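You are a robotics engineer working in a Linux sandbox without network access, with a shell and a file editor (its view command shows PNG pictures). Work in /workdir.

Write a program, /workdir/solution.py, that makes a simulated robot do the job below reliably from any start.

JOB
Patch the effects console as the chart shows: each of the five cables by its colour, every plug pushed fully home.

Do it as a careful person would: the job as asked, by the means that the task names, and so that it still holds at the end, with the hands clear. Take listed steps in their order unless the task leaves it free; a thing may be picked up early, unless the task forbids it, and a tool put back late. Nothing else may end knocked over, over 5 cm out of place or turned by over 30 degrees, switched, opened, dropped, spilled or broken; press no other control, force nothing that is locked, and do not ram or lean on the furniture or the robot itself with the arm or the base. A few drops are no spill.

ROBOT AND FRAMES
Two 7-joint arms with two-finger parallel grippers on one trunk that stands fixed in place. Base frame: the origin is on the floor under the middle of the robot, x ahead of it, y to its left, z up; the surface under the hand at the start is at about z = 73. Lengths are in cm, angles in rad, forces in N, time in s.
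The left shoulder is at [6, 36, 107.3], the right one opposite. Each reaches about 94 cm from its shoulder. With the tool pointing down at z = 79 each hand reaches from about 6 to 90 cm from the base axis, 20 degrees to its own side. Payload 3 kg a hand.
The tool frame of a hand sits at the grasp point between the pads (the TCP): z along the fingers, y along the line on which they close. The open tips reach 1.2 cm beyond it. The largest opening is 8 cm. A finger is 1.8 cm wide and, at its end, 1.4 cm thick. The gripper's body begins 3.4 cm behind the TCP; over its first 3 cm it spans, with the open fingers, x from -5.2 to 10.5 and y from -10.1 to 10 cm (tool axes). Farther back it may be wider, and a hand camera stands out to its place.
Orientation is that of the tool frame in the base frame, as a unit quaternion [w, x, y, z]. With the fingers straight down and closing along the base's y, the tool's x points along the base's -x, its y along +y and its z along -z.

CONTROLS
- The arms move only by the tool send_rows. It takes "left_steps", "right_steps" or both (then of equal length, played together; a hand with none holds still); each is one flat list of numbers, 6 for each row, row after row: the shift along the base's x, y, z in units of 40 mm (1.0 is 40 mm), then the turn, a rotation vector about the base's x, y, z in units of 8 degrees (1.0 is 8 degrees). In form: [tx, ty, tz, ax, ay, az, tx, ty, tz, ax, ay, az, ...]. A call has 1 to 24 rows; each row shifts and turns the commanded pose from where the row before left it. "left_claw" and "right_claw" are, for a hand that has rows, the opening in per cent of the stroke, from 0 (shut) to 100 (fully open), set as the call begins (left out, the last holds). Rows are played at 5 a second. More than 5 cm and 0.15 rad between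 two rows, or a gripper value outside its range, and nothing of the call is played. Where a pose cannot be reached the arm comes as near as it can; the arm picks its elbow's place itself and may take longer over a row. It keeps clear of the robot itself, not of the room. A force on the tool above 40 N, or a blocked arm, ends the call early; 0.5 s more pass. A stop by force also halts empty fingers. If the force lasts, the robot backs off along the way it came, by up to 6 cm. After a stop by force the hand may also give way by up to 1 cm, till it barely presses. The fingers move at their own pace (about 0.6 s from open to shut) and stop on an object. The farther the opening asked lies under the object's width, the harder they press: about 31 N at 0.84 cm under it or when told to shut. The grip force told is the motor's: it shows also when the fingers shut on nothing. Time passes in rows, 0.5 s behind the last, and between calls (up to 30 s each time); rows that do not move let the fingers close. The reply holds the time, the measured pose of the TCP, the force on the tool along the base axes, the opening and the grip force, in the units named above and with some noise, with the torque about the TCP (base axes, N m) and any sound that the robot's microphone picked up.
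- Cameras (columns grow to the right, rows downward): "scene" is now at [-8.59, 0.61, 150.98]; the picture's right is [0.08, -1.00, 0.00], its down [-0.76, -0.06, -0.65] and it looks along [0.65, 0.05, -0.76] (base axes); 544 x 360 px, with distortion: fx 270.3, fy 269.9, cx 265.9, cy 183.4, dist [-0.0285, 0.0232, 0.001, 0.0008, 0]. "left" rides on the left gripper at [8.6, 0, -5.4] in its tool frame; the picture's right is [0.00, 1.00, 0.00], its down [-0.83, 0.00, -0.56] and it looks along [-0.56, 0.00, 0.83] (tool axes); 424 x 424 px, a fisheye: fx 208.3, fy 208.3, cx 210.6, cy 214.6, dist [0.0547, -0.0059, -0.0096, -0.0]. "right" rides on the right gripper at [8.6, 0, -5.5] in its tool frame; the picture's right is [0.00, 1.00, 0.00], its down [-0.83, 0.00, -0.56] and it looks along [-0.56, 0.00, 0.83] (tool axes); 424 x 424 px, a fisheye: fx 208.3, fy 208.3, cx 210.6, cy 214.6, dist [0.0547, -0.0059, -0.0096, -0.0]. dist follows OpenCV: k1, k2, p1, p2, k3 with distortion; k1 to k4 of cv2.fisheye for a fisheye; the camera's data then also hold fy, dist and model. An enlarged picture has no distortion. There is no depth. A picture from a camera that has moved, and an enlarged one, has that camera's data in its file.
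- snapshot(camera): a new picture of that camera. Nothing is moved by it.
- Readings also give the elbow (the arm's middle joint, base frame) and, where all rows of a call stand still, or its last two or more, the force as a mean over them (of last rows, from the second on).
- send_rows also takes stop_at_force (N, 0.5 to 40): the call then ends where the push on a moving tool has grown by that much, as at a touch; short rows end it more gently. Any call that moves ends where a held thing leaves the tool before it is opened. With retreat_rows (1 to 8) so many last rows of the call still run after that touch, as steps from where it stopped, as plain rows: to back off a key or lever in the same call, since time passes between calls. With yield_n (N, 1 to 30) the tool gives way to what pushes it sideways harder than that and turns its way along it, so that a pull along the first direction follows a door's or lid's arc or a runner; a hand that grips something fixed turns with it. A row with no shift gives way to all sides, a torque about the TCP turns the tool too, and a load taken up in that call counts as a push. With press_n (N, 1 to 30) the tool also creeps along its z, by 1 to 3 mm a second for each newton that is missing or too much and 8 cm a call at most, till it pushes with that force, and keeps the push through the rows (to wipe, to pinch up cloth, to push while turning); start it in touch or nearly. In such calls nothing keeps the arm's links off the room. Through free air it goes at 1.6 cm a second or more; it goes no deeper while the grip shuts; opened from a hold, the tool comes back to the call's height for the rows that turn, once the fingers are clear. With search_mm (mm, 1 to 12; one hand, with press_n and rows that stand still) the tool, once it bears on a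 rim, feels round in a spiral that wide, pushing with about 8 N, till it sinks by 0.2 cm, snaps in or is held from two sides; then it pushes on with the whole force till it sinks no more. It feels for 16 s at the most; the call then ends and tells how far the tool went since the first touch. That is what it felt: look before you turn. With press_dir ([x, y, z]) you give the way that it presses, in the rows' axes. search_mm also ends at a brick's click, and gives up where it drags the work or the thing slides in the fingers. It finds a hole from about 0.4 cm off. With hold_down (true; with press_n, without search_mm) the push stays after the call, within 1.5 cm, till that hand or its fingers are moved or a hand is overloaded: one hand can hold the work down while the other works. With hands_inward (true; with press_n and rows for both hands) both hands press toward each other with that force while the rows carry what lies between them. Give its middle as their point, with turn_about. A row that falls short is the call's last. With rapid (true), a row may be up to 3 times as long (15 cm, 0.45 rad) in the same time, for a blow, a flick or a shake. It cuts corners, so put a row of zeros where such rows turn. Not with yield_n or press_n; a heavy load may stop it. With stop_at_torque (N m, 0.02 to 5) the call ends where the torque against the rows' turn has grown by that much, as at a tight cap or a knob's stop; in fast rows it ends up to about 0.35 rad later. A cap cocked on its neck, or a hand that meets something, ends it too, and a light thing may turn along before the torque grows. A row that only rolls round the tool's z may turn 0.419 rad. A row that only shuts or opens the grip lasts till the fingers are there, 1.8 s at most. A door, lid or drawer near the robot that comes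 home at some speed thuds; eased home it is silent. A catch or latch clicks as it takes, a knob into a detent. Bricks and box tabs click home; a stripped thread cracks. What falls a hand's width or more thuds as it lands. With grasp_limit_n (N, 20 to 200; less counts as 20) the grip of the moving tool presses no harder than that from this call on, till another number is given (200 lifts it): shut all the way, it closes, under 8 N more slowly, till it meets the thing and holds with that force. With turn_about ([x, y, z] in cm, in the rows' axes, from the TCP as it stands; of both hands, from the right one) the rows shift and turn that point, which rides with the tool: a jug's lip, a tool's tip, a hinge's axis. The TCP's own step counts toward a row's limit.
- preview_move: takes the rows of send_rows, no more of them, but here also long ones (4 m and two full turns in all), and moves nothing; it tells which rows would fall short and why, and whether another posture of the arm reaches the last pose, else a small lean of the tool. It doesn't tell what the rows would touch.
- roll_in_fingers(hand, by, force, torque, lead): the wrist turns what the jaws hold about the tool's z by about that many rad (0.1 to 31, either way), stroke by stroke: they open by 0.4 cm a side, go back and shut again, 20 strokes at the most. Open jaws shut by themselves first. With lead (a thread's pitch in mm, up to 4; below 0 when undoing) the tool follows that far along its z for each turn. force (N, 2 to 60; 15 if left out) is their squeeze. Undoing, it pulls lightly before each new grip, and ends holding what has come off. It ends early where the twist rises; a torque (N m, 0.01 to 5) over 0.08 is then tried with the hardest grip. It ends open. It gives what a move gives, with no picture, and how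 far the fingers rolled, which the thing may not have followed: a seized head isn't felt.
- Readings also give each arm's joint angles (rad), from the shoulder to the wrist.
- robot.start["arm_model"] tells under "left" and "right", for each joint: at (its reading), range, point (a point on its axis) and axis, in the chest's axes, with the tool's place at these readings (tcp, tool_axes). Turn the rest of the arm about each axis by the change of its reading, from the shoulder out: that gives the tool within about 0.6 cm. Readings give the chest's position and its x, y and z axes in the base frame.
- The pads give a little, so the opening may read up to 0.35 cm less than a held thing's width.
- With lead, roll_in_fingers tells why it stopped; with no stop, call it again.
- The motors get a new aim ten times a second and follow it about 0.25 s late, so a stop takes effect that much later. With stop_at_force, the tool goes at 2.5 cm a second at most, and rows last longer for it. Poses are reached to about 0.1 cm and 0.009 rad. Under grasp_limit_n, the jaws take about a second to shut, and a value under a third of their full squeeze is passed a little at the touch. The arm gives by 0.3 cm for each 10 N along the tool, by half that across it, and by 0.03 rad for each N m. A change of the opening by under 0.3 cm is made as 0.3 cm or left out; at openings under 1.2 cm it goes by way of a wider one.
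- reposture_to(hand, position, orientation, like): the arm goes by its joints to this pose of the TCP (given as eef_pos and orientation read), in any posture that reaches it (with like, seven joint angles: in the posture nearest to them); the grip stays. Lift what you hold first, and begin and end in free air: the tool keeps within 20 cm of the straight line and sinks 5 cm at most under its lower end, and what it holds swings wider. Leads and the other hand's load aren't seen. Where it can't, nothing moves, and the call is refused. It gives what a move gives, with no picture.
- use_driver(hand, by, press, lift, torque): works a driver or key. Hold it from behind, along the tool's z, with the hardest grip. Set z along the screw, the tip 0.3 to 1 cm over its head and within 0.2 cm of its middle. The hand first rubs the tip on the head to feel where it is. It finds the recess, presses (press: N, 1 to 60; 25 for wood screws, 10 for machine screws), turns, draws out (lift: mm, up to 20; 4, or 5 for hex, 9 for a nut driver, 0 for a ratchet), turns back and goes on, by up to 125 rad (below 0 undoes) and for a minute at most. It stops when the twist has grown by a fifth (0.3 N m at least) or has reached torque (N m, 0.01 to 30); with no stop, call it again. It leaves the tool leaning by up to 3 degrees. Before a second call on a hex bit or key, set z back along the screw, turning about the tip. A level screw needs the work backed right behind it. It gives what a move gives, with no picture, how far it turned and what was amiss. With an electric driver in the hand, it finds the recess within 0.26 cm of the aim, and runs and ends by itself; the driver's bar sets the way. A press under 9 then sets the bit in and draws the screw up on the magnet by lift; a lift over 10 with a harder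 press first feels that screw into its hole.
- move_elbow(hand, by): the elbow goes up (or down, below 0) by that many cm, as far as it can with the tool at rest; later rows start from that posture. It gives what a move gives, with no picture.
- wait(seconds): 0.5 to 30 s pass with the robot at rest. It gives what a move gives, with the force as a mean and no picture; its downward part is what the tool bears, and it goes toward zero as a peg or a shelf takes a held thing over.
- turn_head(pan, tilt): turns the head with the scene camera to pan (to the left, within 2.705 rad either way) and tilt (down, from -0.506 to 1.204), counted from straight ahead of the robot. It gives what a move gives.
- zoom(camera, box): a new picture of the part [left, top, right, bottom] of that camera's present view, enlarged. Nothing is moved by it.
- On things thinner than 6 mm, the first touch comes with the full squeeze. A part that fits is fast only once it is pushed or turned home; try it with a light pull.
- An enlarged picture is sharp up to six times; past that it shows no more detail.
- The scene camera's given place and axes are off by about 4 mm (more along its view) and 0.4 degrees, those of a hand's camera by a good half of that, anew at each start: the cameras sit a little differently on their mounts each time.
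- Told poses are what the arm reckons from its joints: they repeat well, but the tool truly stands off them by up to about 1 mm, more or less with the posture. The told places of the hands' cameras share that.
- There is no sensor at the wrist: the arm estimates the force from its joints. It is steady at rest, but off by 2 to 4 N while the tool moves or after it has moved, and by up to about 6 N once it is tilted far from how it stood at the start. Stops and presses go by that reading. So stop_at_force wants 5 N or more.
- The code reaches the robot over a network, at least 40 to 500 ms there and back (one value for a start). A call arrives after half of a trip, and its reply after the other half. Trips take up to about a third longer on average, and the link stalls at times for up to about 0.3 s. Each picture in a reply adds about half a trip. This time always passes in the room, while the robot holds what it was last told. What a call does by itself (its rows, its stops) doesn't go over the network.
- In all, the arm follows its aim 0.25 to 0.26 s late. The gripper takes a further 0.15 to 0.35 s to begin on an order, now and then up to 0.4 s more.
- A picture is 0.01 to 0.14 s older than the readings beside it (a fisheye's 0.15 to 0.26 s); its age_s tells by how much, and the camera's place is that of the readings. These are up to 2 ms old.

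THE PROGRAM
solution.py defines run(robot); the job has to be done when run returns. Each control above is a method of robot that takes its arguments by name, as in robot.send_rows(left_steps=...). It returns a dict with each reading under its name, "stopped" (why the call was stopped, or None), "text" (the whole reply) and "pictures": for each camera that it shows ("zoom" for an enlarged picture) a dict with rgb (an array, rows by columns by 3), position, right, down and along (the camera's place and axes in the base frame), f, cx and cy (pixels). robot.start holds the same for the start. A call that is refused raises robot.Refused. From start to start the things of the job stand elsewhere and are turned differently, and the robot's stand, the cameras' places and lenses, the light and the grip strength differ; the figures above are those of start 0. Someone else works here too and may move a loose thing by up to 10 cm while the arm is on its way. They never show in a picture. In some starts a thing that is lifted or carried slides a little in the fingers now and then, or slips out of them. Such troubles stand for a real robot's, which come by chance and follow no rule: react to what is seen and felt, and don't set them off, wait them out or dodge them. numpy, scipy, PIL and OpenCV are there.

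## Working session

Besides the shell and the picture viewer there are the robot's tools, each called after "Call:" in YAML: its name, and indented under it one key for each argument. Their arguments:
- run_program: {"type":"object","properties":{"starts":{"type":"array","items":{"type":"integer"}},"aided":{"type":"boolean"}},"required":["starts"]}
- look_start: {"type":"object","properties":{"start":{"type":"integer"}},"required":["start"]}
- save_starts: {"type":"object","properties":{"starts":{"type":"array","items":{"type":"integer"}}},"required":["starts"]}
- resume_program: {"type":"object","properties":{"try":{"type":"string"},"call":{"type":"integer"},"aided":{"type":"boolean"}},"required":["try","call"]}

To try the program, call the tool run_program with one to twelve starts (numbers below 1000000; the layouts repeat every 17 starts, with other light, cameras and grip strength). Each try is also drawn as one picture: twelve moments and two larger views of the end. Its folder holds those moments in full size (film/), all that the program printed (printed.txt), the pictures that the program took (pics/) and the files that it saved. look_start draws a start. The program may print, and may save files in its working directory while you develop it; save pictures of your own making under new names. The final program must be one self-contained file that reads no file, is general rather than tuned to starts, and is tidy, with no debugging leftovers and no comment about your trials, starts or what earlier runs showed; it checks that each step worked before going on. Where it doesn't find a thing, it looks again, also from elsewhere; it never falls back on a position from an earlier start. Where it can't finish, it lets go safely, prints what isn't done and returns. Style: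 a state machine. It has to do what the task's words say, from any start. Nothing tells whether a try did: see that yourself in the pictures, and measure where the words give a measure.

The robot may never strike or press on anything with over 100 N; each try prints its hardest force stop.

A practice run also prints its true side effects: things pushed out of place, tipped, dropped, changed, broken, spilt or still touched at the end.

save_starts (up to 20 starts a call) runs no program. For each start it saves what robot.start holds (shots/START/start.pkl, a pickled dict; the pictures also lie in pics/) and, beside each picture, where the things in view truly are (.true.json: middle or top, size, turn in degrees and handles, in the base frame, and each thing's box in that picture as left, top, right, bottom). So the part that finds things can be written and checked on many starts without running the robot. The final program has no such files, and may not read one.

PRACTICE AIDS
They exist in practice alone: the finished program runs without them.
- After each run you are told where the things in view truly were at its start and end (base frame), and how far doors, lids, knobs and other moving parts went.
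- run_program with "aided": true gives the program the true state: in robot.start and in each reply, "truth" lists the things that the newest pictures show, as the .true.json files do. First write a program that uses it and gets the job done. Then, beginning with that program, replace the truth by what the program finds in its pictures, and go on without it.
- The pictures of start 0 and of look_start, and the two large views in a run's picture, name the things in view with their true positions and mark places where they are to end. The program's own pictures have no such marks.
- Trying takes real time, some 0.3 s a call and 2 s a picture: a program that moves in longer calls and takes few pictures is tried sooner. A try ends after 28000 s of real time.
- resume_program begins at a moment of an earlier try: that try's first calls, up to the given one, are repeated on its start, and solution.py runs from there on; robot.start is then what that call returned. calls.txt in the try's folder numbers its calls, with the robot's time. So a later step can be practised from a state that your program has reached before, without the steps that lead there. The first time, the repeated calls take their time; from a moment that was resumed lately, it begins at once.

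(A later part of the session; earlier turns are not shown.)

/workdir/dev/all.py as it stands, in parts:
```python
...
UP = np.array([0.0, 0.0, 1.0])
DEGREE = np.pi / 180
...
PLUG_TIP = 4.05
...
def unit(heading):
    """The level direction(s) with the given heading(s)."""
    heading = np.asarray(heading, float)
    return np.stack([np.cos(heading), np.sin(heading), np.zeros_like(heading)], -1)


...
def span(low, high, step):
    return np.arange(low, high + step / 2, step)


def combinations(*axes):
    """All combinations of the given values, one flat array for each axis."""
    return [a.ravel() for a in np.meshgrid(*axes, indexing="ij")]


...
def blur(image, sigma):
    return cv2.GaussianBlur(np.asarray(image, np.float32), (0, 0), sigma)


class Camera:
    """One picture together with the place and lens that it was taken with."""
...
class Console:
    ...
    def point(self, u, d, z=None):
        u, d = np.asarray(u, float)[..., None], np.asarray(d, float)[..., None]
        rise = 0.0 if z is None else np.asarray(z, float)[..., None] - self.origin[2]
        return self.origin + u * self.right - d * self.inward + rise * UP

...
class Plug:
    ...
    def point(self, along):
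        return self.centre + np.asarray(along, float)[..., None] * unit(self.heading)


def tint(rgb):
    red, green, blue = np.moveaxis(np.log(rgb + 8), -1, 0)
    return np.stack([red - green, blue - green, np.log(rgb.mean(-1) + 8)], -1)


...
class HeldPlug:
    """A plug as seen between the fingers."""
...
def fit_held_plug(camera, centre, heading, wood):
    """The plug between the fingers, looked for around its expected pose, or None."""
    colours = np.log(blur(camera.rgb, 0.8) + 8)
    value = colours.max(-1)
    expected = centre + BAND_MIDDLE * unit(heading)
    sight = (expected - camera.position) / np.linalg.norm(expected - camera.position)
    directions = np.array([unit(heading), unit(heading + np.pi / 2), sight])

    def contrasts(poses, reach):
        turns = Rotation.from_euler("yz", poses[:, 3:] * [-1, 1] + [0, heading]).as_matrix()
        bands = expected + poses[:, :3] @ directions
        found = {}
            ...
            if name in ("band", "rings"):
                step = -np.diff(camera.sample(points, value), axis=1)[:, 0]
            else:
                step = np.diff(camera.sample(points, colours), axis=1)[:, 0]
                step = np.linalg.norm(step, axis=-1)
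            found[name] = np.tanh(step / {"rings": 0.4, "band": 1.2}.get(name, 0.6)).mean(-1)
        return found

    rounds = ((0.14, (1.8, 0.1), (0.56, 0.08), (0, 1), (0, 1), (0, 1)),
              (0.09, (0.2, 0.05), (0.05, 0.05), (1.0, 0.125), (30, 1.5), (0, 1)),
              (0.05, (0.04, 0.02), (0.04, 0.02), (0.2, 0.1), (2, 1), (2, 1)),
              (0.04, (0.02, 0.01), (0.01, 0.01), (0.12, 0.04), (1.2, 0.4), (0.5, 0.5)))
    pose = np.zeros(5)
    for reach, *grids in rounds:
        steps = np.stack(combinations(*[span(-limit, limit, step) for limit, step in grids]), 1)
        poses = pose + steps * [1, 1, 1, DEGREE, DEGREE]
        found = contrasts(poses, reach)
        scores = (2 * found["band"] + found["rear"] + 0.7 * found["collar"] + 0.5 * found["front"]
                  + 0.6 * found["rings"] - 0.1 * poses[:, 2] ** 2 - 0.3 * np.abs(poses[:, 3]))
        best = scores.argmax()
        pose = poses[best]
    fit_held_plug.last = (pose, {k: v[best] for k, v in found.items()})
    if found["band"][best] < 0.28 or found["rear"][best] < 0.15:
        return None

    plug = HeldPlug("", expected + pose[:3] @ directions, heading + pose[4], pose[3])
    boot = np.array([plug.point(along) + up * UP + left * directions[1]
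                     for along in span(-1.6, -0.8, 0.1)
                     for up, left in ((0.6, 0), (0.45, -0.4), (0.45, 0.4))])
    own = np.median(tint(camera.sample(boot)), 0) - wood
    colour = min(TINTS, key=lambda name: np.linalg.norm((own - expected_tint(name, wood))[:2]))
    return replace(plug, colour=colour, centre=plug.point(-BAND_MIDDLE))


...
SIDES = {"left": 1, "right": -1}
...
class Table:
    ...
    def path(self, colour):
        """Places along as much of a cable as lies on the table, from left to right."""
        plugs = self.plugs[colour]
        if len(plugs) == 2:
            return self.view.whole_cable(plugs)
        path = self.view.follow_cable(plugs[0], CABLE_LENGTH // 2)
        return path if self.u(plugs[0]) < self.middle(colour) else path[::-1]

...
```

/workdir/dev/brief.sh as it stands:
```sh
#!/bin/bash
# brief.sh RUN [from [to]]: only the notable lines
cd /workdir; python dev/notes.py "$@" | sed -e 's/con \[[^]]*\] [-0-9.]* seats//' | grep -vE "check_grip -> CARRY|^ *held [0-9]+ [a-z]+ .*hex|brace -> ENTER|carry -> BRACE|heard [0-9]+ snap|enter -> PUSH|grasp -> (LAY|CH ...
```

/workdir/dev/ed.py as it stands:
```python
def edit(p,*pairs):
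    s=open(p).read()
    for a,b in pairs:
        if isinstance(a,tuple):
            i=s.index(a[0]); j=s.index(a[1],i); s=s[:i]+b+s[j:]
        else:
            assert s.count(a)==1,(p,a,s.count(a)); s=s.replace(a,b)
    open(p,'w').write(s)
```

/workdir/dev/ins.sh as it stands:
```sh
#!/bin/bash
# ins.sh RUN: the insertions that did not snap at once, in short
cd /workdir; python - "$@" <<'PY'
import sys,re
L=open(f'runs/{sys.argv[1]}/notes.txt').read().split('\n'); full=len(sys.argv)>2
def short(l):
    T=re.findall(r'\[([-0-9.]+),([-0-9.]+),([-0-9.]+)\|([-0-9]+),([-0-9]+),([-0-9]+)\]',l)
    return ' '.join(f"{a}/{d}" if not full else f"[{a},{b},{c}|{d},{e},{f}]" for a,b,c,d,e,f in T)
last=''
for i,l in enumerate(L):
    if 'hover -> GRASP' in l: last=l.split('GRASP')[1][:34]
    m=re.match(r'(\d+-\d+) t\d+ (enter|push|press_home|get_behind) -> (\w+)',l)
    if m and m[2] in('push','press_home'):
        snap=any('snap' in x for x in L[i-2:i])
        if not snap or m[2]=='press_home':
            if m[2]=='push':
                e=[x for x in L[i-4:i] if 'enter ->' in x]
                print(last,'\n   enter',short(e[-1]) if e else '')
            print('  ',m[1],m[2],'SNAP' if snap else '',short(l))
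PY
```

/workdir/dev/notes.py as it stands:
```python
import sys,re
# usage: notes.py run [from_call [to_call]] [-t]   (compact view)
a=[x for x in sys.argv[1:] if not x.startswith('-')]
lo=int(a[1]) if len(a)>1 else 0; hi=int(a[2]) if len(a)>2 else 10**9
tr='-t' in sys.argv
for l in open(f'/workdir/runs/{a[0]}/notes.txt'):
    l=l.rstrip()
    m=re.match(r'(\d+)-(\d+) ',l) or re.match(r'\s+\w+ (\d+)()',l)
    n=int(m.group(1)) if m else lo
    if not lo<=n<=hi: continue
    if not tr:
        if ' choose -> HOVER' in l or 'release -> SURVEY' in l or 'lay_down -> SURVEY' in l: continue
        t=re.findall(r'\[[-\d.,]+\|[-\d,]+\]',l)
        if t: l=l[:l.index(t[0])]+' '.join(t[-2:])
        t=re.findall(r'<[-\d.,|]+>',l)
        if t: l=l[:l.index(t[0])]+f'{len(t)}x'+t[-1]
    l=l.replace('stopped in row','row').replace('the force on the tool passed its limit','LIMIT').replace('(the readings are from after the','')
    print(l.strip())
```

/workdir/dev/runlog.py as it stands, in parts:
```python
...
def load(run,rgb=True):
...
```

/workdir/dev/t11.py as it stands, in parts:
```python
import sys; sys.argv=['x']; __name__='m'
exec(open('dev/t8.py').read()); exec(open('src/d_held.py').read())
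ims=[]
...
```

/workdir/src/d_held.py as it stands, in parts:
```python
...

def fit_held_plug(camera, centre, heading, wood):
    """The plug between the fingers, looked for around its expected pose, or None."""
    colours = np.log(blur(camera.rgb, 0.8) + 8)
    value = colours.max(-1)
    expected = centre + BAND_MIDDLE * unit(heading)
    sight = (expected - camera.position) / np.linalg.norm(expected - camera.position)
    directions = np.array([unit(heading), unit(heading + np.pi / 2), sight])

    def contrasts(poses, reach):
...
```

```bash
cd /workdir; cat > dev/jumps.py <<'EOF'
import sys,pickle,glob,numpy as np
for f in sorted(glob.glob('/workdir/dev/data/*.pkl')):
    if len(sys.argv)>1 and not any(a in f for a in sys.argv[1:]): continue
    L=pickle.load(open(f,'rb')); T=[e for e in L if e['state']=='table']; out=[]
    for a,b in zip(T,T[1:]):
        d=np.linalg.norm(a['console'][0]-b['console'][0]); h=np.degrees(b['console'][1]-a['console'][1])
        if d>0.35 or abs(h)>1: out.append(f"{a['n']}-{b['n']}:{d:.1f}cm,{h:.0f}deg")
    d=np.linalg.norm(T[0]['console'][0]-T[-1]['console'][0])
    print(f.split('/')[-1][:-4],f"{d:.1f}",*out,end=' | ')
EOF
python dev/jumps.py; echo; for s in 114 113 102; do echo == $s; bash dev/brief.sh 036_start$s | grep -vE "release -> SURVEY|hover -> GRASP|survey -> CHOOSE" | cut -c1-130 | head -32; done
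```

```text
021_start0 0.0 | 021_start1 0.0 | 021_start10 0.0 | 021_start12 0.0 | 021_start13 0.0 | 021_start14 0.0 | 021_start15 0.0 | 021_start16 0.0 | 021_start27 0.0 | 021_start3 0.0 | 021_start4 0.0 | 021_start6 0.0 | 022_start0 0.0 | 022_start10 0.1 | 022_start14 0.2 | 022_start3 0.2 | 022_start40 0.7 338-408:0.7cm,2deg | 022_start43 0.1 | 022_start50 0.1 | 022_start8 0.4 | 035_start10 0.0 | 035_start14 0.0 | 035_start16 0.0 | 035_start2 0.0 | 035_start3 0.0 | 035_start8 0.0 | 036_start102 0.1 | 036_start103 0.0 | 036_start106 0.0 | 036_start107 0.0 | 036_start108 0.0 | 036_start109 0.0 | 036_start111 0.0 | 036_start113 0.0 | 036_start114 0.2 | 036_start115 3.6 284-351:3.6cm,11deg | 036_start117 0.0 | 
== 114
7-12 t27 calibrate -> SURVEY shift [0.13, -0.28, 0.0]
held 231 red [-0.46, -0.19, 0.15] pitch 9.0 yaw 0.0
231-231 t493 check_grip -> LEVEL
stop 233 row 12 (left hand): guard [-0.6, 0.0, -0.6]
232-234 t504 level -> CHECK_GRIP
stop 266 row 3 (left hand): LIMIT at 40 N   [0.5, -1.1, 2.2] [-0.1, 0.7, -0.4]
290-289 t597 choose -> GET_BEHIND
290-297 t613 get_behind -> BRACE
298-311 t638 brace -> PRESS_HOME helper [0.03, -2.4] [-1.7, -6.7, 28.0] 10x<81.60|-1,28>
312-312 t639 press_home -> PUSH helper [0.03, -2.4] [-1.4, -6.3, 28.4]
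stop 453 row 4 (left hand): LIMIT at 40 N   [-2.5, -2.2, 5.6] [-0.9, 0.4, -0.6]
stop 496 row 2 (right hand): guard [2.1, 4.9, -1.1]
495-496 t998 release -> UNHOOK
stop 499 row 2 (right hand): guard [-0.8, 3.8, -0.8]
497-499 t1005 unhook -> EXC
500-499 t1005 recover -> RELEASE
stop 501 row 2 (right hand): guard [2.0, 1.4, 2.1]
500-501 t1008 release -> UNHOOK
502-505 t1020 unhook -> SURVEY
noseat 507 5 [1.82, 0.19] 0.92
570-571 t1138 hover -> SURVEY
913-912 t1817 choose -> DONE
== 113
8-13 t25 calibrate -> SURVEY shift [-0.39, 0.78, 0.0]
held 73 None | hex [-0.1, 0.07, 0.48]
72-73 t143 enter -> LEVEL
74-78 t160 level -> CHECK_GRIP
held 79 None
79-79 t160 check_grip -> LEVEL
80-83 t170 level -> CHECK_GRIP
held 84 None
84-84 t170 check_grip -> LEVEL
85-84 t170 level -> LAY_DOWN
stop 168 row 3 (left hand): LIMIT at 40 N   [1.5, 1.1, 0.0] [0.5, -1.1, -0.6]
held 360 None
358-360 t652 carry -> LEVEL target [-0.04, -0.15, -0.5, 0.32] (np.int64(9), 9)
361-364 t663 level -> CHECK_GRIP
held 368 green [-0.02, 0.01, -0.76] pitch -4.5 yaw 0.0
held 438 None | hex [-0.1, 0.04, 0.49]
437-438 t776 enter -> LEVEL
439-444 t794 level -> CHECK_GRIP
held 445 green [-0.1, -0.04, -0.77] pitch -4.5 yaw -0.5
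held 448 green [-0.3, -0.02, -0.63] pitch -4.5 yaw -0.5
held 464 None | hex [-0.09, 0.13, 0.57]
463-464 t820 enter -> LEVEL
465-470 t838 level -> CHECK_GRIP
held 474 green [-0.31, -0.04, -0.61] pitch -4.1 yaw -0.5
held 489 None | hex [-0.1, -0.03, 0.5]
488-489 t863 enter -> LEVEL
490-491 t869 level -> LAY_DOWN
held 528 None | hex [-0.11, 0.08, 0.42]
527-528 t934 enter -> LEVEL
529-534 t952 level -> CHECK_GRIP
held 535 green [0.3, -0.09, -0.32] pitch 9.0 yaw -1.0
535-535 t952 check_grip -> LEVEL
== 102
8-13 t30 calibrate -> SURVEY shift [-0.4, -0.01, 0.0]
stop 69 row 5 (right hand): the held thing left the tool; the commanded pose is now the measured one [-0.9, 0.3, 0.2] [0.7, 2.0, -
66-69 t179 grasp -> EXC width 0.0
70-69 t179 recover -> RELEASE
stop 170 row 5 (right hand): the held thing left the tool; the commanded pose is now the measured one [-2.4, -0.4, -0.1] [0.8, 1.5
167-170 t417 grasp -> EXC width 0.0
171-170 t417 recover -> RELEASE
515-514 t1142 choose -> GET_BEHIND
515-522 t1160 get_behind -> BRACE
523-535 t1184 brace -> PRESS_HOME helper [-12.0, -2.29] [-3.5, 3.1, 26.7] 9x<81.63|-4,27>
536-536 t1186 press_home -> PUSH helper [-12.0, -2.29] [-3.4, 2.8, 26.8]
643-650 t1426 enter -> BACK_OFF  [-2.27,-0.00,0.02|4,2,2] [-2.25,-0.00,0.03|11,1,3]
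651-652 t1428 back_off -> ENTER  [-2.25,-0.00,0.03|2,2,0]
799-798 t1716 choose -> DONE
```

```bash
cd /workdir; for r in 036_start114 036_start102 036_start113 036_start103 036_start106; do echo == $r; grep -E -A2 "LIMIT" runs/$r/notes.txt | grep -E "push ->" | sed -E 's/helper \[[^]]*\] \[[^]]*\]//' | cut -c1-1150; done; bash dev/ins.sh 036_start102 full | cut -c1-1000 | sed -n 3p
```

```text
== 036_start114
== 036_start102
== 036_start113
== 036_start103
== 036_start106
   473-504 push  [-1.72,0.06,0.00|5,1,3] [-1.70,0.07,0.02|13,2,3] [-1.69,0.07,0.03|14,1,2] [-1.68,0.07,0.04|16,1,1] [-1.56,0.11,0.07|20,2,0] [-1.43,0.16,0.13|18,2,1] [-1.26,0.13,0.16|16,-2,-0] [-1.13,0.13,0.18|16,1,1] [-1.08,0.09,0.18|16,0,0] [-0.97,0.09,0.17|17,0,0] [-0.94,0.08,0.17|21,1,1] [-0.84,0.09,0.21|21,0,-1] [-0.76,0.07,0.21|21,-1,-1] [-0.67,0.08,0.21|22,-1,2] [-0.57,0.07,0.18|20,-1,-0] [-0.43,0.04,0.18|19,-0,1] [-0.35,0.03,0.23|19,-0,1] [-0.29,0.04,0.23|19,-0,0] [-0.16,0.04,0.23|19,-0,1] [-0.06,0.04,0.25|19,-0,-2] [0.01,0.06,0.23|18,1,-1] [0.09,0.02,0.21|23,0,1] [0.16,0.04,0.22|23,0,-1] [0.31,0.02,0.21|22,0,1] [0.42,0.05,0.24|18,-1,-2] [0.50,0.04,0.21|20,-1,0] [0.63,0.03,0.20|18,-1,-0] [0.70,0.01,0.22|21,-0,1] [0.77,0.03,0.21|22,0,0] [0.93,0.03,0.20|22,-1,1] [0.93,0.03,0.20|3,-4,-4] [0.93,0.03,0.20|2,-1,-3]
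```

```bash
cd /workdir; python dev/runlog.py 036_start113 4 350 57 73 79 84 360 438 464 528
```

```text
(no output)
```

View /tmp/m.png

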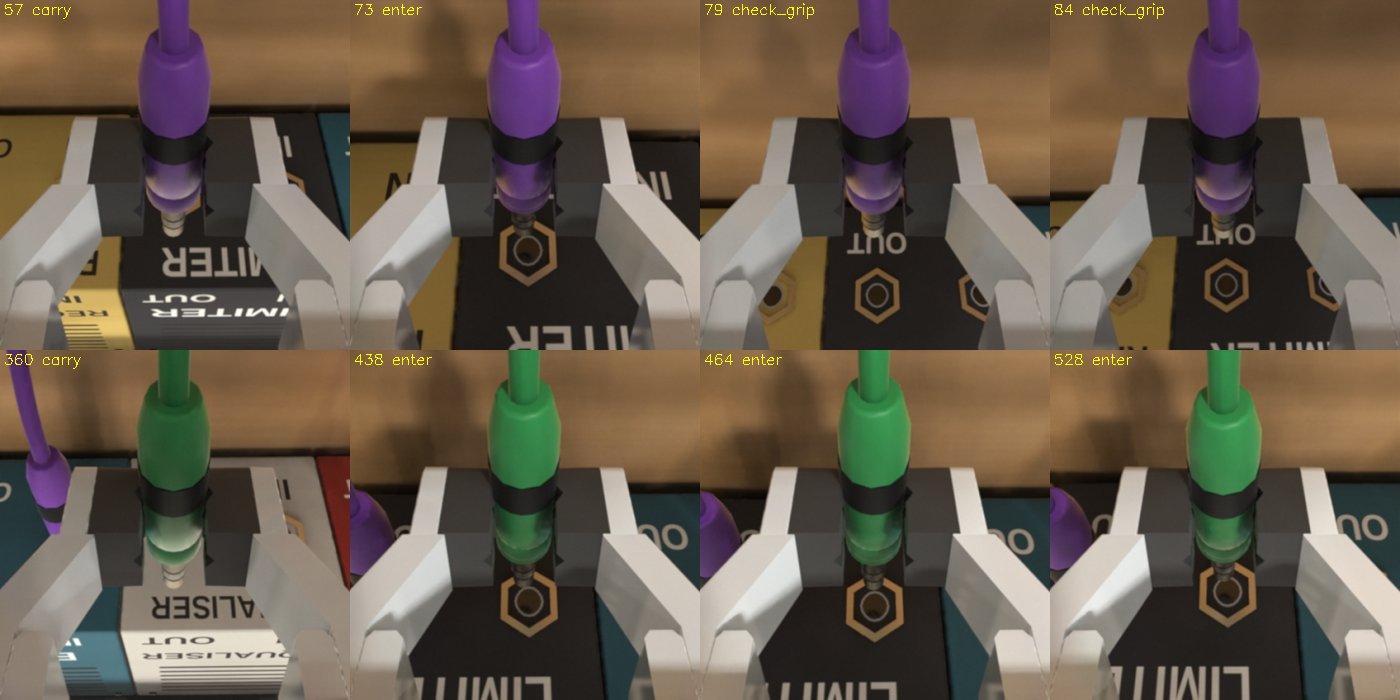

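```bash
cd /workdir; ls dev/*.py | tr '\n' ' '; cat > dev/t31.py <<'EOF'
"""held fits on logged pictures, against the truth"""
import sys,pickle,glob; sys.path.insert(0,'dev')
from all import *
import all as A, runlog
from multiprocessing import Pool
def load(run):
    L=pickle.load(open(f'/workdir/dev/data/{run}.pkl','rb'))
    for e in L:
        if 'jpg' in e and e['cam'] in SIDES: e['pic']['rgb']=cv2.imdecode(np.frombuffer(e['jpg'],np.uint8),1)[...,::-1].copy()
    return L
def one(run):
    L=load(run); out=[]; wood=np.zeros(3)
    for e in L:
        if e.get('kind')=='left' or e.get('kind')=='right':
            if e['state']=='hover':
                wood=np.median(tint(np.float32(e['pic']['rgb'][60:200,100:320])).reshape(-1,3),0)
        if e.get('kind')!='zoom' or e['cam'] not in SIDES: continue
        st=e['st']; h=e['cam']; pos=np.array(st[h+'_eef_pos']); R=Rotation.from_quat(np.roll(st[h+'_orientation'],-1)); x,y,z=R.apply([-1,0,0]); hd=np.arctan2(y,x)
        exp=pos+1.3*unit(hd)-0.75*UP
        p=fit_held_plug(Camera(e['pic']),exp,hd,wood); pose,f=fit_held_plug.last
        T=[t for t in e['truth'] or [] if 'plug' in t['name']]; t=min(T,key=lambda t:np.linalg.norm(t['centre']-exp)) if T else None
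        out.append(dict(run=run,n=e['n'],state=e['state'],ok=p is not None,pose=pose,f=f,colour=p and p.colour,true=t and (t['name'].split()[0],np.array([unit(hd),unit(hd+np.pi/2),UP])@(t['centre']-exp),t['tilt']),width=st[h+'_width'],err=None if p is None or t is None else np.array([unit(hd),unit(hd+np.pi/2),UP])@(p.centre-t['centre']),shift=None))
    return out
if __name__=='__main__':
    with Pool(2) as P: R=sum(P.map(one,sys.argv[2:]),[])
    pickle.dump(R,open(sys.argv[1],'wb'))
EOF
time OMP_NUM_THREADS=1 python dev/t31.py /tmp/h1.pkl $(cd dev/data; ls 035* 036* | sed 's/.pkl//'); python - <<'EOF'
import pickle,numpy as np,collections
R=pickle.load(open('/tmp/h1.pkl','rb')); by=collections.defaultdict(list)
for r in R: by[r['run']].append(r)
for k,v in by.items():
    print(k,len(v),'band',np.round(np.percentile([r['f']['band'] for r in v],[0,25,50]),2),'rear',np.round(np.percentile([r['f']['rear'] for r in v],[0,50]),2),'depth',np.round(np.percentile([r['pose'][2] for r in v],[0,50,100]),2),'wrongcol',sum(r['ok'] and r['true'] and r['colour']!=r['true'][0] for r in v))
for r in R:
    if not r['ok'] or abs(r['pose'][3])>0.07 or (r['true'] and abs(r['true'][2]-90)>4): print(r['run'][9:],r['n'],r['ok'],f"band {r['f']['band']:.2f} rear {r['f']['rear']:.2f} pitch {np.degrees(r['pose'][3]):.0f} depth {r['pose'][2]:.2f}",r['true'] and (np.round(r['true'][1],1),r['true'][2]),r['width'])
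EOF
```

```text
dev/aimstat.py dev/all.py dev/con.py dev/depth.py dev/ed.py dev/exp10.py dev/exp11.py dev/exp12.py dev/exp13.py dev/exp7.py dev/exp8.py dev/exp9.py dev/geo.py dev/jumps.py dev/lib0.py dev/m.py dev/mont.py dev/notes.py dev/pack.py dev/peaks.py dev/runlog.py dev/seats.py dev/shim.py dev/show.py dev/sol_009.py dev/t1.py dev/t10.py dev/t11.py dev/t12.py dev/t13.py dev/t14.py dev/t15.py dev/t16.py dev/t2.py dev/t20.py dev/t21.py dev/t22.py dev/t23.py dev/t24.py dev/t25.py dev/t26.py dev/t27.py dev/t28.py dev/t3.py dev/t30.py dev/t4.py dev/t5.py dev/t6.py dev/t7.py dev/t8.py dev/t9.py dev/top.py 035_start10 30 band [0.32 0.42 0.44] rear [0.35 0.66] depth [-0.25  0.16  1.08] wrongcol 0
035_start14 30 band [0.38 0.43 0.47] rear [0.44 0.7 ] depth [-0.1   0.4   0.79] wrongcol 0
035_start16 40 band [0.03 0.43 0.46] rear [0.27 0.53] depth [-0.14  0.98  1.32] wrongcol 0
035_start2 34 band [0.03 0.43 0.47] rear [0.33 0.63] depth [-0.22  0.15  0.83] wrongcol 0
035_start3 30 band [0.34 0.38 0.46] rear [0.4  0.69] depth [-0.29 -0.1   0.12] wrongcol 0
035_start8 30 band [0.41 0.45 0.48] rear [0.45 0.68] depth [-0.88  0.62  0.88] wrongcol 0
036_start102 31 band [0.35 0.39 0.43] rear [0.39 0.67] depth [-0.97 -0.04  0.5 ] wrongcol 0
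036_start103 30 band [0.33 0.41 0.47] rear [0.51 0.63] depth [-0.25  0.23  0.71] wrongcol 0
036_start106 30 band [0.39 0.45 0.48] rear [0.37 0.66] depth [-0.22  0.12  0.75] wrongcol 0
036_start107 30 band [0.35 0.41 0.44] rear [0.27 0.61] depth [-0.44  0.25  1.22] wrongcol 0
036_start108 24 band [0.38 0.43 0.45] rear [0.45 0.6 ] depth [-0.47 -0.21  0.4 ] wrongcol 0
036_start109 30 band [0.4  0.45 0.47] rear [0.48 0.64] depth [-0.06  0.4   0.79] wrongcol 0
036_start111 30 band [0.39 0.43 0.45] rear [0.36 0.7 ] depth [-0.63 -0.18  0.84] wrongcol 0
036_start113 56 band [0.1  0.33 0.4 ] rear [0.3  0.55] depth [-0.29  0.87  1.28] wrongcol 0
036_start114 34 band [0.32 0.45 0.5 ] rear [0.47 0.7 ] depth [-1.01  0.12  0.96] wrongcol 0
036_start115 37 band [0.24 0.4  0.44] rear [0.26 0.66] depth [-1.1  -0.16  0.66] wrongcol 0
036_start117 35 band [0.18 0.33 0.38] rear [0.41 0.65] depth [-1.06  0.42  0.75] wrongcol 0
16 115 False band 0.06 rear 0.52 pitch 0 depth 0.34 (array([-0.1,  0. , -0.1]), 90) 1.25
16 122 True band 0.46 rear 0.54 pitch -4 depth 1.02 (array([-0.2, -0. , -0.2]), 86) 1.25
16 125 True band 0.43 rear 0.44 pitch -6 depth 0.75 (array([-0.2,  0. , -0.1]), 85) 1.25
16 352 False band 0.03 rear 0.51 pitch -0 depth -0.14 (array([-0.2,  0. , -0.1]), 89) 1.25
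16 357 False band 0.21 rear 0.38 pitch -4 depth 0.37 (array([-0.2, -0. , -0.1]), 85) 1.25
16 360 True band 0.31 rear 0.27 pitch -6 depth 0.57 (array([-0.3,  0.1, -0.1]), 85) 1.25
16 432 False band 0.11 rear 0.63 pitch 7 depth 0.99 (array([-0.1,  0.1, -0.1]), 91) 1.25
16 441 False band 0.22 rear 0.34 pitch 2 depth 0.66 (array([-0.2,  0.1, -0.1]), 88) 1.22
2 355 False band 0.03 rear 0.48 pitch 18 depth 0.83 (array([-0.1,  0.1,  0.2]), 112) 1.22
2 360 True band 0.64 rear 0.61 pitch 6 depth 0.62 (array([-0.2,  0.1, -0.1]), 97) 1.22
2 365 True band 0.61 rear 0.69 pitch 6 depth 0.75 (array([-0.2,  0. , -0. ]), 96) 1.22
108 334 True band 0.46 rear 0.68 pitch 4 depth 0.41 (array([-0.3, -0. , -0.1]), 94) 1.25
108 337 True band 0.43 rear 0.60 pitch 4 depth 0.41 (array([-0.3,  0.1, -0.1]), 94) 1.25
113 73 False band 0.14 rear 0.39 pitch -0 depth -0.25 (array([-0.5,  0.1, -0.2]), 90) 1.23
113 79 False band 0.20 rear 0.54 pitch 3 depth 0.27 (array([-0.6,  0. , -0.2]), 85) 1.23
113 84 False band 0.26 rear 0.58 pitch 1 depth 0.92 (array([-0.6,  0. , -0.3]), 84) 1.23
113 360 False band 0.10 rear 0.62 pitch 0 depth 0.60 (array([-0.5,  0. , -0.1]), 90) 1.23
113 365 True band 0.29 rear 0.56 pitch -1 depth 1.07 (array([-0.6,  0. , -0.2]), 85) 1.23
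113 368 True band 0.36 rear 0.52 pitch -4 depth 1.16 (array([-0.6,  0. , -0.2]), 85) 1.23
113 438 False band 0.14 rear 0.41 pitch -0 depth 0.29 (array([-0.4,  0. , -0.1]), 90) 1.23
113 445 True band 0.40 rear 0.46 pitch -4 depth 1.16 (array([-0.5,  0. , -0.2]), 85) 1.23
113 448 True band 0.40 rear 0.39 pitch -4 depth 0.92 (array([-0.5,  0.1, -0.2]), 85) 1.23
113 464 False band 0.13 rear 0.47 pitch 0 depth 0.38 (array([-0.4,  0. , -0.1]), 90) 1.23
113 471 True band 0.31 rear 0.30 pitch -4 depth 0.65 (array([-0.6,  0.1, -0.2]), 86) 1.23
113 474 True band 0.40 rear 0.35 pitch -4 depth 0.76 (array([-0.5, -0. , -0.1]), 86) 1.23
113 489 False band 0.14 rear 0.46 pitch -2 depth 0.67 (array([-0.5,  0. , -0.1]), 90) 1.23
113 528 False band 0.12 rear 0.52 pitch 5 depth -0.24 (array([-0.5,  0.1, -0. ]), 90) 1.26
113 535 True band 0.28 rear 0.56 pitch 9 depth 1.07 (array([-0.6,  0.1, -0.2]), 83) 1.26
113 539 True band 0.34 rear 0.47 pitch -6 depth 0.78 (array([-0.7,  0. , -0.1]), 84) 1.26
113 542 True band 0.34 rear 0.47 pitch -4 depth 0.86 (array([-0.7, -0. , -0.2]), 84) 1.26
113 557 False band 0.18 rear 0.44 pitch 0 depth 0.36 (array([-0.5, -0. , -0.1]), 88) 1.26
113 582 False band 0.10 rear 0.54 pitch 1 depth 0.55 (array([-0.6, -0. , -0.1]), 84) 1.26
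113 586 False band 0.18 rear 0.64 pitch 3 depth 0.42 (array([-0.6,  0. , -0.1]), 83) 1.26
114 231 True band 0.67 rear 0.75 pitch 9 depth 0.25 (array([ 0.1,  0.1, -0.3]), 99) 1.24
115 708 False band 0.25 rear 0.44 pitch 3 depth -0.70 (array([ 1.2, -0. ,  0.1]), 91) 1.26
115 715 False band 0.24 rear 0.74 pitch 0 depth -0.73 (array([ 1. , -0. , -0.1]), 88) 1.26
115 719 False band 0.27 rear 0.72 pitch 1 depth -0.74 (array([ 1.1, -0. , -0. ]), 88) 1.26
117 367 False band 0.18 rear 0.71 pitch -0 depth 0.36 (array([ 1.1, -0. , -0. ]), 89) 1.26
real	2m56.498s
user	4m54.107s
sys	0m12.530s
```

```bash
cd /workdir; cat > dev/t32.py <<'EOF'
"""held fit variants on the hard runs"""
import sys,pickle,glob,os; sys.path.insert(0,'dev')
import numpy as np, cv2, importlib
from multiprocessing import Pool
A=importlib.import_module(os.environ.get('MOD','all')); globals().update({k:v for k,v in vars(A).items() if not k.startswith('__')})
def cases(run):
    L=pickle.load(open(f'/workdir/dev/data/{run}.pkl','rb')); out=[]
    for e in L:
        if e.get('kind')!='zoom' or e['cam'] not in SIDES: continue
        e['pic']['rgb']=cv2.imdecode(np.frombuffer(e['jpg'],np.uint8),1)[...,::-1].copy()
        st=e['st']; h=e['cam']; pos=np.array(st[h+'_eef_pos']); R=Rotation.from_quat(np.roll(st[h+'_orientation'],-1)); x,y,z=R.apply([-1,0,0]); hd=np.arctan2(y,x)
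        exp=pos+1.3*unit(hd)-0.75*UP; T=[t for t in e['truth'] or [] if 'plug' in t['name']]
        if not T: continue
        t=min(T,key=lambda t:np.linalg.norm(t['centre']-exp)); al=(t['centre']-exp)@unit(hd)
        if al>0.6: exp=exp+round(al/0.4)*0.4*unit(hd)
        out.append((run,e['n'],h,e['pic'],exp,hd,t))
    return out
def one(c):
    run,n,h,pic,exp,hd,t=c
    p=A.fit_held_plug(Camera(pic),exp,hd,np.zeros(3)); pose,f=A.fit_held_plug.last[:2]
    ax=np.array([unit(hd),unit(hd+np.pi/2),UP]); tp=(t['tilt']-90)*DEGREE; th=(t['yaw']+90)*DEGREE
    tip=np.array(t['centre'])+PLUG_TIP*(np.cos(tp)*unit(hd)+np.sin(tp)*UP)
    return dict(key=run[4:]+h[0],n=n,ok=p is not None,f=f,pose=pose,pe=np.degrees(pose[3]-tp),tp=np.degrees(tp),err=None if p is None else ax@(p.point(PLUG_TIP)-tip))
if __name__=='__main__':
    C=sum(map(cases,sys.argv[1:]),[])
    with Pool(2) as P: R=P.map(one,C,chunksize=4)
    import collections; by=collections.defaultdict(list)
    for r in R: by[r['key']].append(r)
    E=[];PE=[]
    for k,v in by.items():
        ok=[r for r in v if r['ok']]; e=np.array([r['err'] for r in ok]); m=np.median(e,0); E+=list(e-m); PE+=[r['pe'] for r in ok]
        print(k,f"{len(ok)}/{len(v)}",'bias',np.round(m,2),'depth',np.round(np.percentile([r['pose'][2] for r in ok],[0,50,100]),1),'band',np.round(np.percentile([r['f']['band'] for r in ok],[0,50]),2),'fail',[(r['n'],round(r['f']['band'],2),round(r['tp'])) for r in v if not r['ok']],'pitch',[(r['n'],round(r['pe'])) for r in ok if abs(r['pe'])>3])
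    print('spread',np.round(np.std(E,0),3),'p95',np.round(np.percentile(np.abs(E),95,axis=0),2),'pitch',np.round(np.std(PE),2))
EOF
python - <<'EOF'
import sys; sys.path.insert(0,'/workdir/dev')
from ed import edit
import shutil
shutil.copy('/workdir/dev/all.py','/workdir/dev/var1.py')
edit('/workdir/dev/var1.py',
('''    colours = np.log(blur(camera.rgb, 0.8) + 8)
''','''    smooth = blur(camera.rgb, 0.8)
    colours = np.log(np.maximum(smooth - 0.6 * np.percentile(smooth.max(-1), 0.5), 0) + 8)
'''),
(('''    rounds = ((0.14,''','''    plug = HeldPlug("", '''),
'''    def rate(around, reach, *grids):
        steps = np.stack(combinations(*[span(-limit, limit, step) for limit, step in grids]), 1)
        poses = around + steps * [1, 1, 1, DEGREE, DEGREE]
        found = contrasts(poses, reach)
        scores = (2 * found["band"] + found["rear"] + 0.7 * found["collar"] + 0.5 * found["front"]
                  + 0.6 * found["rings"] - 0.1 * poses[:, 2] ** 2 - 0.3 * np.abs(poses[:, 3]))
        return poses, scores, found

    def refine(pose):
        for grids in ((0.09, (0.2, 0.05), (0.05, 0.05), (0.6, 0.15), (30, 1.5), (0, 1)),
                      (0.05, (0.04, 0.02), (0.04, 0.02), (0.2, 0.1), (2, 1), (2, 1)),
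                      (0.04, (0.02, 0.01), (0.01, 0.01), (0.12, 0.04), (1.2, 0.4), (0.5, 0.5))):
            poses, scores, found = rate(pose, *grids)
            best = scores.argmax()
            pose = poses[best]
        return scores[best], pose, {name: values[best] for name, values in found.items()}

    poses, scores, _ = rate(np.zeros(5), 0.14, (1.8, 0.1), (0.56, 0.08), (0.7, 0.7), (0, 1), (0, 1))
    first = poses[scores.argmax()]
    second = poses[np.argmax(scores * (np.abs(poses[:, 0] - first[0]) > 0.35))]
    _, pose, found = max(refine(first), refine(second), key=lambda fit: fit[0])
    fit_held_plug.last = (pose, found)
    if found["band"] < 0.28 or found["rear"] < 0.15:
        return None

'''))
EOF
export OMP_NUM_THREADS=1; RUNS="035_start16 035_start2 036_start113 036_start115 036_start117 036_start107"; time python dev/t32.py $RUNS | sed 's/np.float64//g'; time MOD=var1 python dev/t32.py $RUNS | sed 's/np.float64//g'
```

```text
start16r 23/28 bias [-0.09 -0.34 -0.49] depth [0.6 1.2 1.3] band [0.3  0.46] fail [(115, np.float32(0.06), 0), (352, np.float32(0.03), -1), (357, np.float32(0.21), -5), (432, np.float32(0.11), 1), (441, np.float32(0.22), -2)] pitch []
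start16l 12/12 bias [-0.07  0.   -0.2 ] depth [0.2 0.6 1. ] band [0.42 0.47] fail [] pitch []
start2r 21/22 bias [-0.11 -0.15 -0.07] depth [0.1 0.2 0.8] band [0.41 0.47] fail [(355, np.float32(0.03), 22)] pitch []
start2l 12/12 bias [-0.12  0.03  0.09] depth [-0.2 -0.1  0.1] band [0.39 0.45] fail [] pitch []
start113r 33/44 bias [ 0.3  -0.06 -0.4 ] depth [0.6 1.  1.3] band [0.28 0.4 ] fail [(73, np.float32(0.14), 0), (79, np.float32(0.2), -5), (84, np.float32(0.26), -6), (360, np.float32(0.1), 0), (438, np.float32(0.14), 0), (464, np.float32(0.13), 0), (489, np.float32(0.14), 0), (528, np.float32(0.12), 0), (557, np.float32(0.18), -2), (582, np.float32(0.1), -6), (586, np.float32(0.18), -7)] pitch [(365, 4), (535, 16)]
start113l 12/12 bias [-0.04 -0.2   0.03] depth [-0.3 -0.1  0.3] band [0.4  0.49] fail [] pitch []
start115r 18/18 bias [-0.11 -0.   -0.06] depth [0.  0.3 0.7] band [0.4  0.46] fail [] pitch []
start115l 17/19 bias [-0.38 -0.08  0.52] depth [-1.1 -0.9 -0.2] band [0.28 0.42] fail [(708, np.float32(0.24), 1), (719, np.float32(0.27), -2)] pitch [(712, 4), (715, 3)]
start117r 12/12 bias [-0.31  0.24  0.55] depth [-1.1 -0.7  0.6] band [0.28 0.35] fail [] pitch []
start117l 22/23 bias [-0.22  0.08 -0.14] depth [0.3 0.5 0.8] band [0.28 0.43] fail [(367, np.float32(0.18), -1)] pitch []
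start107r 15/15 bias [ 0.28 -0.1  -0.4 ] depth [0.5 1.  1.2] band [0.35 0.44] fail [] pitch []
start107l 15/15 bias [-0.05 -0.02  0.16] depth [-0.4 -0.2  0. ] band [0.35 0.46] fail [] pitch []
spread [0.171 0.041 0.112] p95 [0.34 0.08 0.13] pitch 1.32
start16r 28/28 bias [-0.03 -0.33 -0.52] depth [0.9 1.3 1.5] band [0.5  0.56] fail [] pitch []
start16l 12/12 bias [-0.05  0.   -0.2 ] depth [0.3 0.6 1. ] band [0.49 0.55] fail [] pitch []
start2r 22/22 bias [-0.13 -0.16 -0.08] depth [0.1 0.3 1.4] band [0.48 0.56] fail [] pitch []
start2l 12/12 bias [-0.12  0.03  0.09] depth [-0.3 -0.1  0.4] band [0.47 0.54] fail [] pitch []
start113r 44/44 bias [ 0.34 -0.06 -0.44] depth [0.7 1.1 1.4] band [0.41 0.52] fail [] pitch [(512, 3)]
start113l 12/12 bias [-0.04 -0.21  0.02] depth [-0.3 -0.1  0.4] band [0.51 0.6 ] fail [] pitch []
start115r 18/18 bias [-0.1  -0.   -0.07] depth [0.1 0.3 0.8] band [0.49 0.56] fail [] pitch []
start115l 18/19 bias [-0.41 -0.08  0.52] depth [-1.2 -0.9 -0.2] band [0.34 0.48] fail [(708, np.float32(0.27), 1)] pitch [(712, 4)]
start117r 12/12 bias [-0.36  0.24  0.53] depth [-1.1 -0.9  0.5] band [0.34 0.42] fail [] pitch []
start117l 23/23 bias [-0.2   0.07 -0.15] depth [0.4 0.5 0.8] band [0.3  0.53] fail [] pitch []
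start107r 15/15 bias [ 0.3  -0.1  -0.41] depth [0.9 1.  1.3] band [0.45 0.54] fail [] pitch []
start107l 15/15 bias [-0.03 -0.02  0.15] depth [-0.4 -0.2  0. ] band [0.44 0.53] fail [] pitch []
spread [0.162 0.039 0.062] p95 [0.31 0.07 0.11] pitch 0.63
real	1m19.841s
user	2m2.487s
sys	0m5.776s

real	1m28.933s
user	2m34.801s
sys	0m4.686s
```

```bash
cd /workdir; python - <<'EOF'
import sys; sys.path.insert(0,'/workdir/dev')
from ed import edit
s=open('dev/var1.py').read(); i=s.index('def fit_held_plug'); j=s.index('    plug = HeldPlug("", ')
new=s[i:j].replace('found["band"] < 0.28','found["band"] < 0.24')
new=new.replace('''    poses, scores, _ = rate(np.zeros(5), 0.14, (1.8, 0.1), (0.56, 0.08), (0.7, 0.7), (0, 1), (0, 1))
''','''    # A pose is (along, left, away from the camera, pitch, yaw); a grid is (limit, step).
    poses, scores, _ = rate(np.zeros(5), 0.14, (1.8, 0.1), (0.56, 0.08), (0.7, 0.7), (0, 1), (0, 1))
''')
edit('src/d_held.py',(('def fit_held_plug','    plug = HeldPlug("", '),new))
for r in ('036_start114','036_start113','036_start103','036_start106','035_start10','035_start2'):
    L=open(f'runs/{r}/notes.txt').read().split('\n')
    for i,l in enumerate(L):
        if 'stop' in l and '40' in l[:130] and 'changed by' not in l:
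            k=next(x for x in L[i:] if '->' in x); import re
            print(r,l[:150]); print('   ',re.sub(r'helper \[[^]]*\] \[[^]]*\]','',k)[:1250], 'SNAP' if any('snap' in x for x in L[i:i+2]) else '')
EOF
```

```text
036_start114       stop 266 stopped in row 3 (left hand): the force on the tool passed its limit at 40 N (the readings are from after the  [0.5, -1.1, 2.2] [-0.1, 
    263-279 t576 push -> RELEASE  [-1.58,0.00,0.07|3,0,1] [-1.38,0.01,0.08|3,-1,0] [-1.13,-0.03,0.23|6,1,4] [-0.74,0.00,0.57|19,-9,35] [-0.85,-0.14,0.82|-2,2,-1]* [-0.74,-0.18,0.81|-1,1,-0] [-0.55,-0.08,0.80|-1,1,-1] [-0.42,-0.01,0.79|-2,0,1] [-0.27,-0.06,0.80|-1,2,2] [-0.18,0.05,0.81|-2,2,1] [-0.02,0.11,0.87|-0,0,0] [0.15,0.07,0.88|-1,1,2] [0.23,0.06,1.01|-2,0,2] [0.42,0.14,1.02|-1,1,2] [0.51,0.12,1.13|-0,1,-0] [0.71,0.19,1.11|-0,1,-1] [0.81,0.17,1.12|0,1,-1] 
036_start114       stop 453 stopped in row 4 (left hand): the force on the tool passed its limit at 40 N (the readings are from after the  [-2.5, -2.2, 5.6] [-0.9,
    438-494 t995 push -> RELEASE  [-1.87,0.01,0.19|22,4,2]* [-1.85,0.03,0.17|23,1,-0]* [-1.78,0.06,0.13|23,2,1]* [-1.74,0.07,0.15|24,1,-1]* [-1.74,0.07,0.17|25,0,-0]* [-1.71,0.11,0.17|22,0,0]* [-1.65,0.09,0.12|26,1,1]* [-1.61,0.19,0.08|22,-1,-3]* [-1.59,0.14,0.05|25,3,-2]* [-1.54,0.16,-0.04|25,2,-0]* [-1.47,0.22,0.06|24,-0,0]* [-1.45,0.22,0.08|22,-0,1]* [-1.42,0.24,0.06|25,2,-0]* [-1.39,0.28,0.04|22,-1,-0]* [-1.37,0.27,0.04|25,1,-1]* [-1.33,0.29,-0.04|0,1,-0]* [-1.32,0.31,-0.06|8,2,2] [-1.32,0.32,-0.04|10,2,1] [-1.32,0.33,-0.04|12,1,1] [-1.32,0.32,-0.04|18,4,2] [-1.29,0.40,-0.07|19,2,2]* [-1.28,0.49,-0.09|21,3,0]* [-1.25,0.49,-0.11|21,1,-0]* [-1.21,0.54,-0.11|22,3,1]* [-1.19,0.56,-0.10|24,2,-1]* [-1.17,0.58,-0.15|22,1,-2]* [-1.13,0.60,-0.20|24,0,-1]* [-1.07,0.66,-0.20|23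,2,0]* [-1.04,0.69,-0.24|25,-0,0]* [-1.02,0.70,-0.25|25,-1,-0]* [-0.94,0.72,-0.35|20,-1,-3]* [-0.92,0.70,-0.40|25,2,-0]* [-0.88,0.74,-0.38|24,0,-2]* [-0.84,0.77,-0.43|22,-1,-1]* [-0.77,0.75,-0.53|23,2,0]* [-0.75,0.76,-0.52|25,-0,-0]* [-0.71,0.75,-0.60|25,2,-2]* [-0.67,0.77,-0.63|24,-0,-0]* [-0.54,0.91,-0.64|22,2,-1]* [-0.45,0.88,-0.77|22,2,-3]* [-0.34,0.93,-0.86|19,-1,-1]* [-0.30,0.92,-0.89|22,0,-2]* [-0.20,0.85,-0.99|23,1,-3]* [-0.15,0.85,-0.99|23,-0,-0]* [-0.07,0.82, 
036_start113       stop 168 stopped in row 3 (left hand): the force on the tool passed its limit at 40 N (the readings are from after the  [1.5, 1.1, 0.0] [0.5, -1
    162-175 t325 brace -> ENTER  <81.97|2,1> <81.80|2,1> <81.62|-5,11> <81.62|1,0> <81.61|0,4> <81.61|-2,9> <81.61|-1,15> <81.61|-4,20> <81.61|-3,25> <81.61|-2,28> 
036_start103       stop 205 stopped in row 3 (right hand): the force on the tool passed its limit at 40 N (the readings are from after the [-6.4, 2.3, 0.5] [-11.7,
    193-215 t399 push -> RELEASE  [-1.58,-0.00,0.02|4,-0,-1] [-1.44,0.01,0.02|10,-1,2] [-1.22,-0.04,0.03|8,-0,0] [-1.10,-0.06,0.04|8,-1,-0] [-1.05,-0.03,0.02|9,0,1] [-0.98,-0.04,0.03|13,-2,2] [-0.98,-0.04,0.04|16,-1,1] [-0.82,-0.05,0.02|12,2,-3]* [-0.81,-0.05,0.03|16,-0,-1] [-0.62,-0.06,-0.02|15,-0,3]* [-0.62,-0.06,-0.01|20,-0,2] [-0.55,-0.04,0.01|19,-1,-0]* [-0.47,0.01,-0.02|6,-2,1]* [-0.46,0.01,-0.01|9,1,1] [-0.46,0.01,-0.01|12,0,1] [-0.45,0.03,0.01|17,-2,1] [-0.38,-0.00,0.02|17,0,0]* [-0.22,0.02,-0.00|13,-0,-0]* [-0.22,0.02,0.01|18,-1,1] [-0.02,0.02,0.01|12,1,-4]* [0.03,0.02,-0.02|16,1,0] [0.21,0.03,-0.02|15,-0,3]* [0.21,0.03,-0.02|3,1,-2] SNAP
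036_start106       stop 165 stopped in row 3 (left hand): the force on the tool passed its limit at 40 N (the readings are from after the  [0.2, -0.3, 0.5] [-1.7, 
    159-172 t348 brace -> ENTER  <81.93|-0,0> <81.77|1,-1> <81.64|-5,7> <81.64|-0,-0> <81.64|-1,3> <81.64|-3,8> <81.64|-3,15> <81.64|-6,20> <81.64|-4,24> <81.64|-3,27> 
035_start10       stop 239 stopped in row 3 (right hand): the force on the tool passed its limit at 40 N (the readings are from after the [2.1, -0.5, -1.1] [-1.7,
    233-248 t520 brace -> ENTER  <81.96|-1,0> <81.76|-1,0> <81.65|-4,5> <81.65|-2,-1> <81.65|-3,2> <81.65|-4,4> <81.64|-4,9> <81.64|-6,14> <81.64|-8,20> <81.64|-7,23> <81.65|-5,26> <81.65|-3,27> 
035_start2       stop 703 stopped in row 3 (left hand): the force on the tool passed its limit at 40 N (the readings are from after the  [-1.7, 1.0, 4.5] [-1.5, 
    700-714 t1371 push -> RELEASE  [-1.60,0.02,0.10|5,1,0] [-1.40,0.00,0.07|6,-0,-0] [-1.40,0.00,0.07|13,1,2] [-1.06,-0.00,0.06|9,-0,2] [-1.06,-0.01,0.06|3,-0,1] [-1.05,-0.00,0.08|8,-1,1] [-0.96,-0.03,0.10|10,1,1] [-0.93,-0.02,0.10|12,0,-0] [-0.71,-0.02,0.09|12,0,1] [-0.56,-0.02,0.10|12,-0,-1] [-0.48,-0.03,0.12|13,-0,-1] [-0.30,-0.02,0.10|12,-1,0] [-0.12,-0.03,0.06|13,-1,1] [-0.11,-0.03,0.06|2,-1,-5] [-0.12,-0.03,0.05|0,1,-3] SNAP
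```

```bash
cd /workdir; grep -B9 "^438-494" runs/036_start114/notes.txt | grep -v "^438-494" | cut -c1-520; grep -A3 "^473-504" runs/036_start102/notes.txt | tail -2 | cut -c1-150;  grep -E "^515-522|^537-" runs/036_start102/notes.txt | cut -c1-700; grep -A2 "^263-279" runs/036_start114/notes.txt | tail -1 | cut -c1-120; python dev/runlog.py 036_start114 4 350 408 411 428 507
```

```text
403-402 t807 choose -> HOVER green u22 -> 5 right at [22.01, 13.85] head -0 tilt 10 open 2.9 behind 1.3
403-404 t813 hover -> GRASP green u22 -> 5 right at [21.81, 14.04] head -1 tilt 10 open 2.9 behind 1.3
405-408 t823 grasp -> CHECK_GRIP width 1.24
409-409 t823 check_grip -> CARRY 
410-412 t835 carry -> BRACE target [-0.31, -0.19, -0.1, -0.2] (np.int64(9), 9)
413-423 t855 brace -> ENTER helper [-23.48, -2.32] [-4.0, -0.4, 27.4] <82.02|-1,0> <81.89|-0,2> <81.89|-1,4> <81.89|-4,12> <81.89|-3,17> <81.89|-6,24> <81.89|-4,28>
      held 425 green [0.26, 0.21, -0.39] pitch 1.5 yaw 0.0 | hex [0.04, 0.13, 0.5]
424-437 t877 enter -> PUSH  [-2.66,-0.01,0.09|1,1,1] [-2.48,-0.02,0.07|-1,-0,1] [-2.23,-0.03,0.10|-1,1,0] [-1.96,-0.01,0.09|-1,1,1] [-1.92,-0.01,0.13|3,1,2] [-1.91,-0.01,0.14|10,2,3] [-1.92,-0.01,0.14|12,2,2] [-1.92,0.00,0.14|15,1,2] [-1.91,0.00,0.17|19,1,2] [-1.89,0.01,0.20|19,0,-1]*
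      stop 453 stopped in row 4 (left hand): the force on the tool passed its limit at 40 N (the readings are from after the  [-2.5, -2.2, 5.6] [-0.9, 0.4, -0.6]
510-514 t1142 survey -> CHOOSE con [69.12, 2.68] 1.8 seats 0:-0.11 3:0.04 5:-0.08 6:-0.08 8:0.25 9:0.10 | o(33,14,-6,0.83) o(40,16,-14,0.82) w(-37,15,
515-514 t1142 choose -> GET_BEHIND 
515-522 t1160 get_behind -> BRACE 
537-546 t1202 push -> RELEASE helper [-11.99, -2.29] [-3.7, 3.1, 26.5] [-0.87,-0.07,0.09|-0,0,0] [-0.70,-0.03,0.04|0,-1,0] [-0.67,-0.05,-0.01|4,0,1] [-0.66,-0.05,-0.01|7,-1,0] [-0.64,-0.06,-0.01|10,1,2] [-0.64,-0.08,0.03|15,0,1] [-0.64,-0.09,0.03|18,1,2] [-0.41,-0.02,-0.01|13,-1,-0]* [-0.43,-0.03,0.02|6,-2,-2] [-0.46,-0.01,0.09|2,-1,-2]
285-289 t597 survey -> CHOOSE con [66.8, 13.74] 2.2 seats 0:1.09 6:-0.02 9:0.01 | r(-6,14,-50,0.83) o(35,12,-1,0.82) o(4
```

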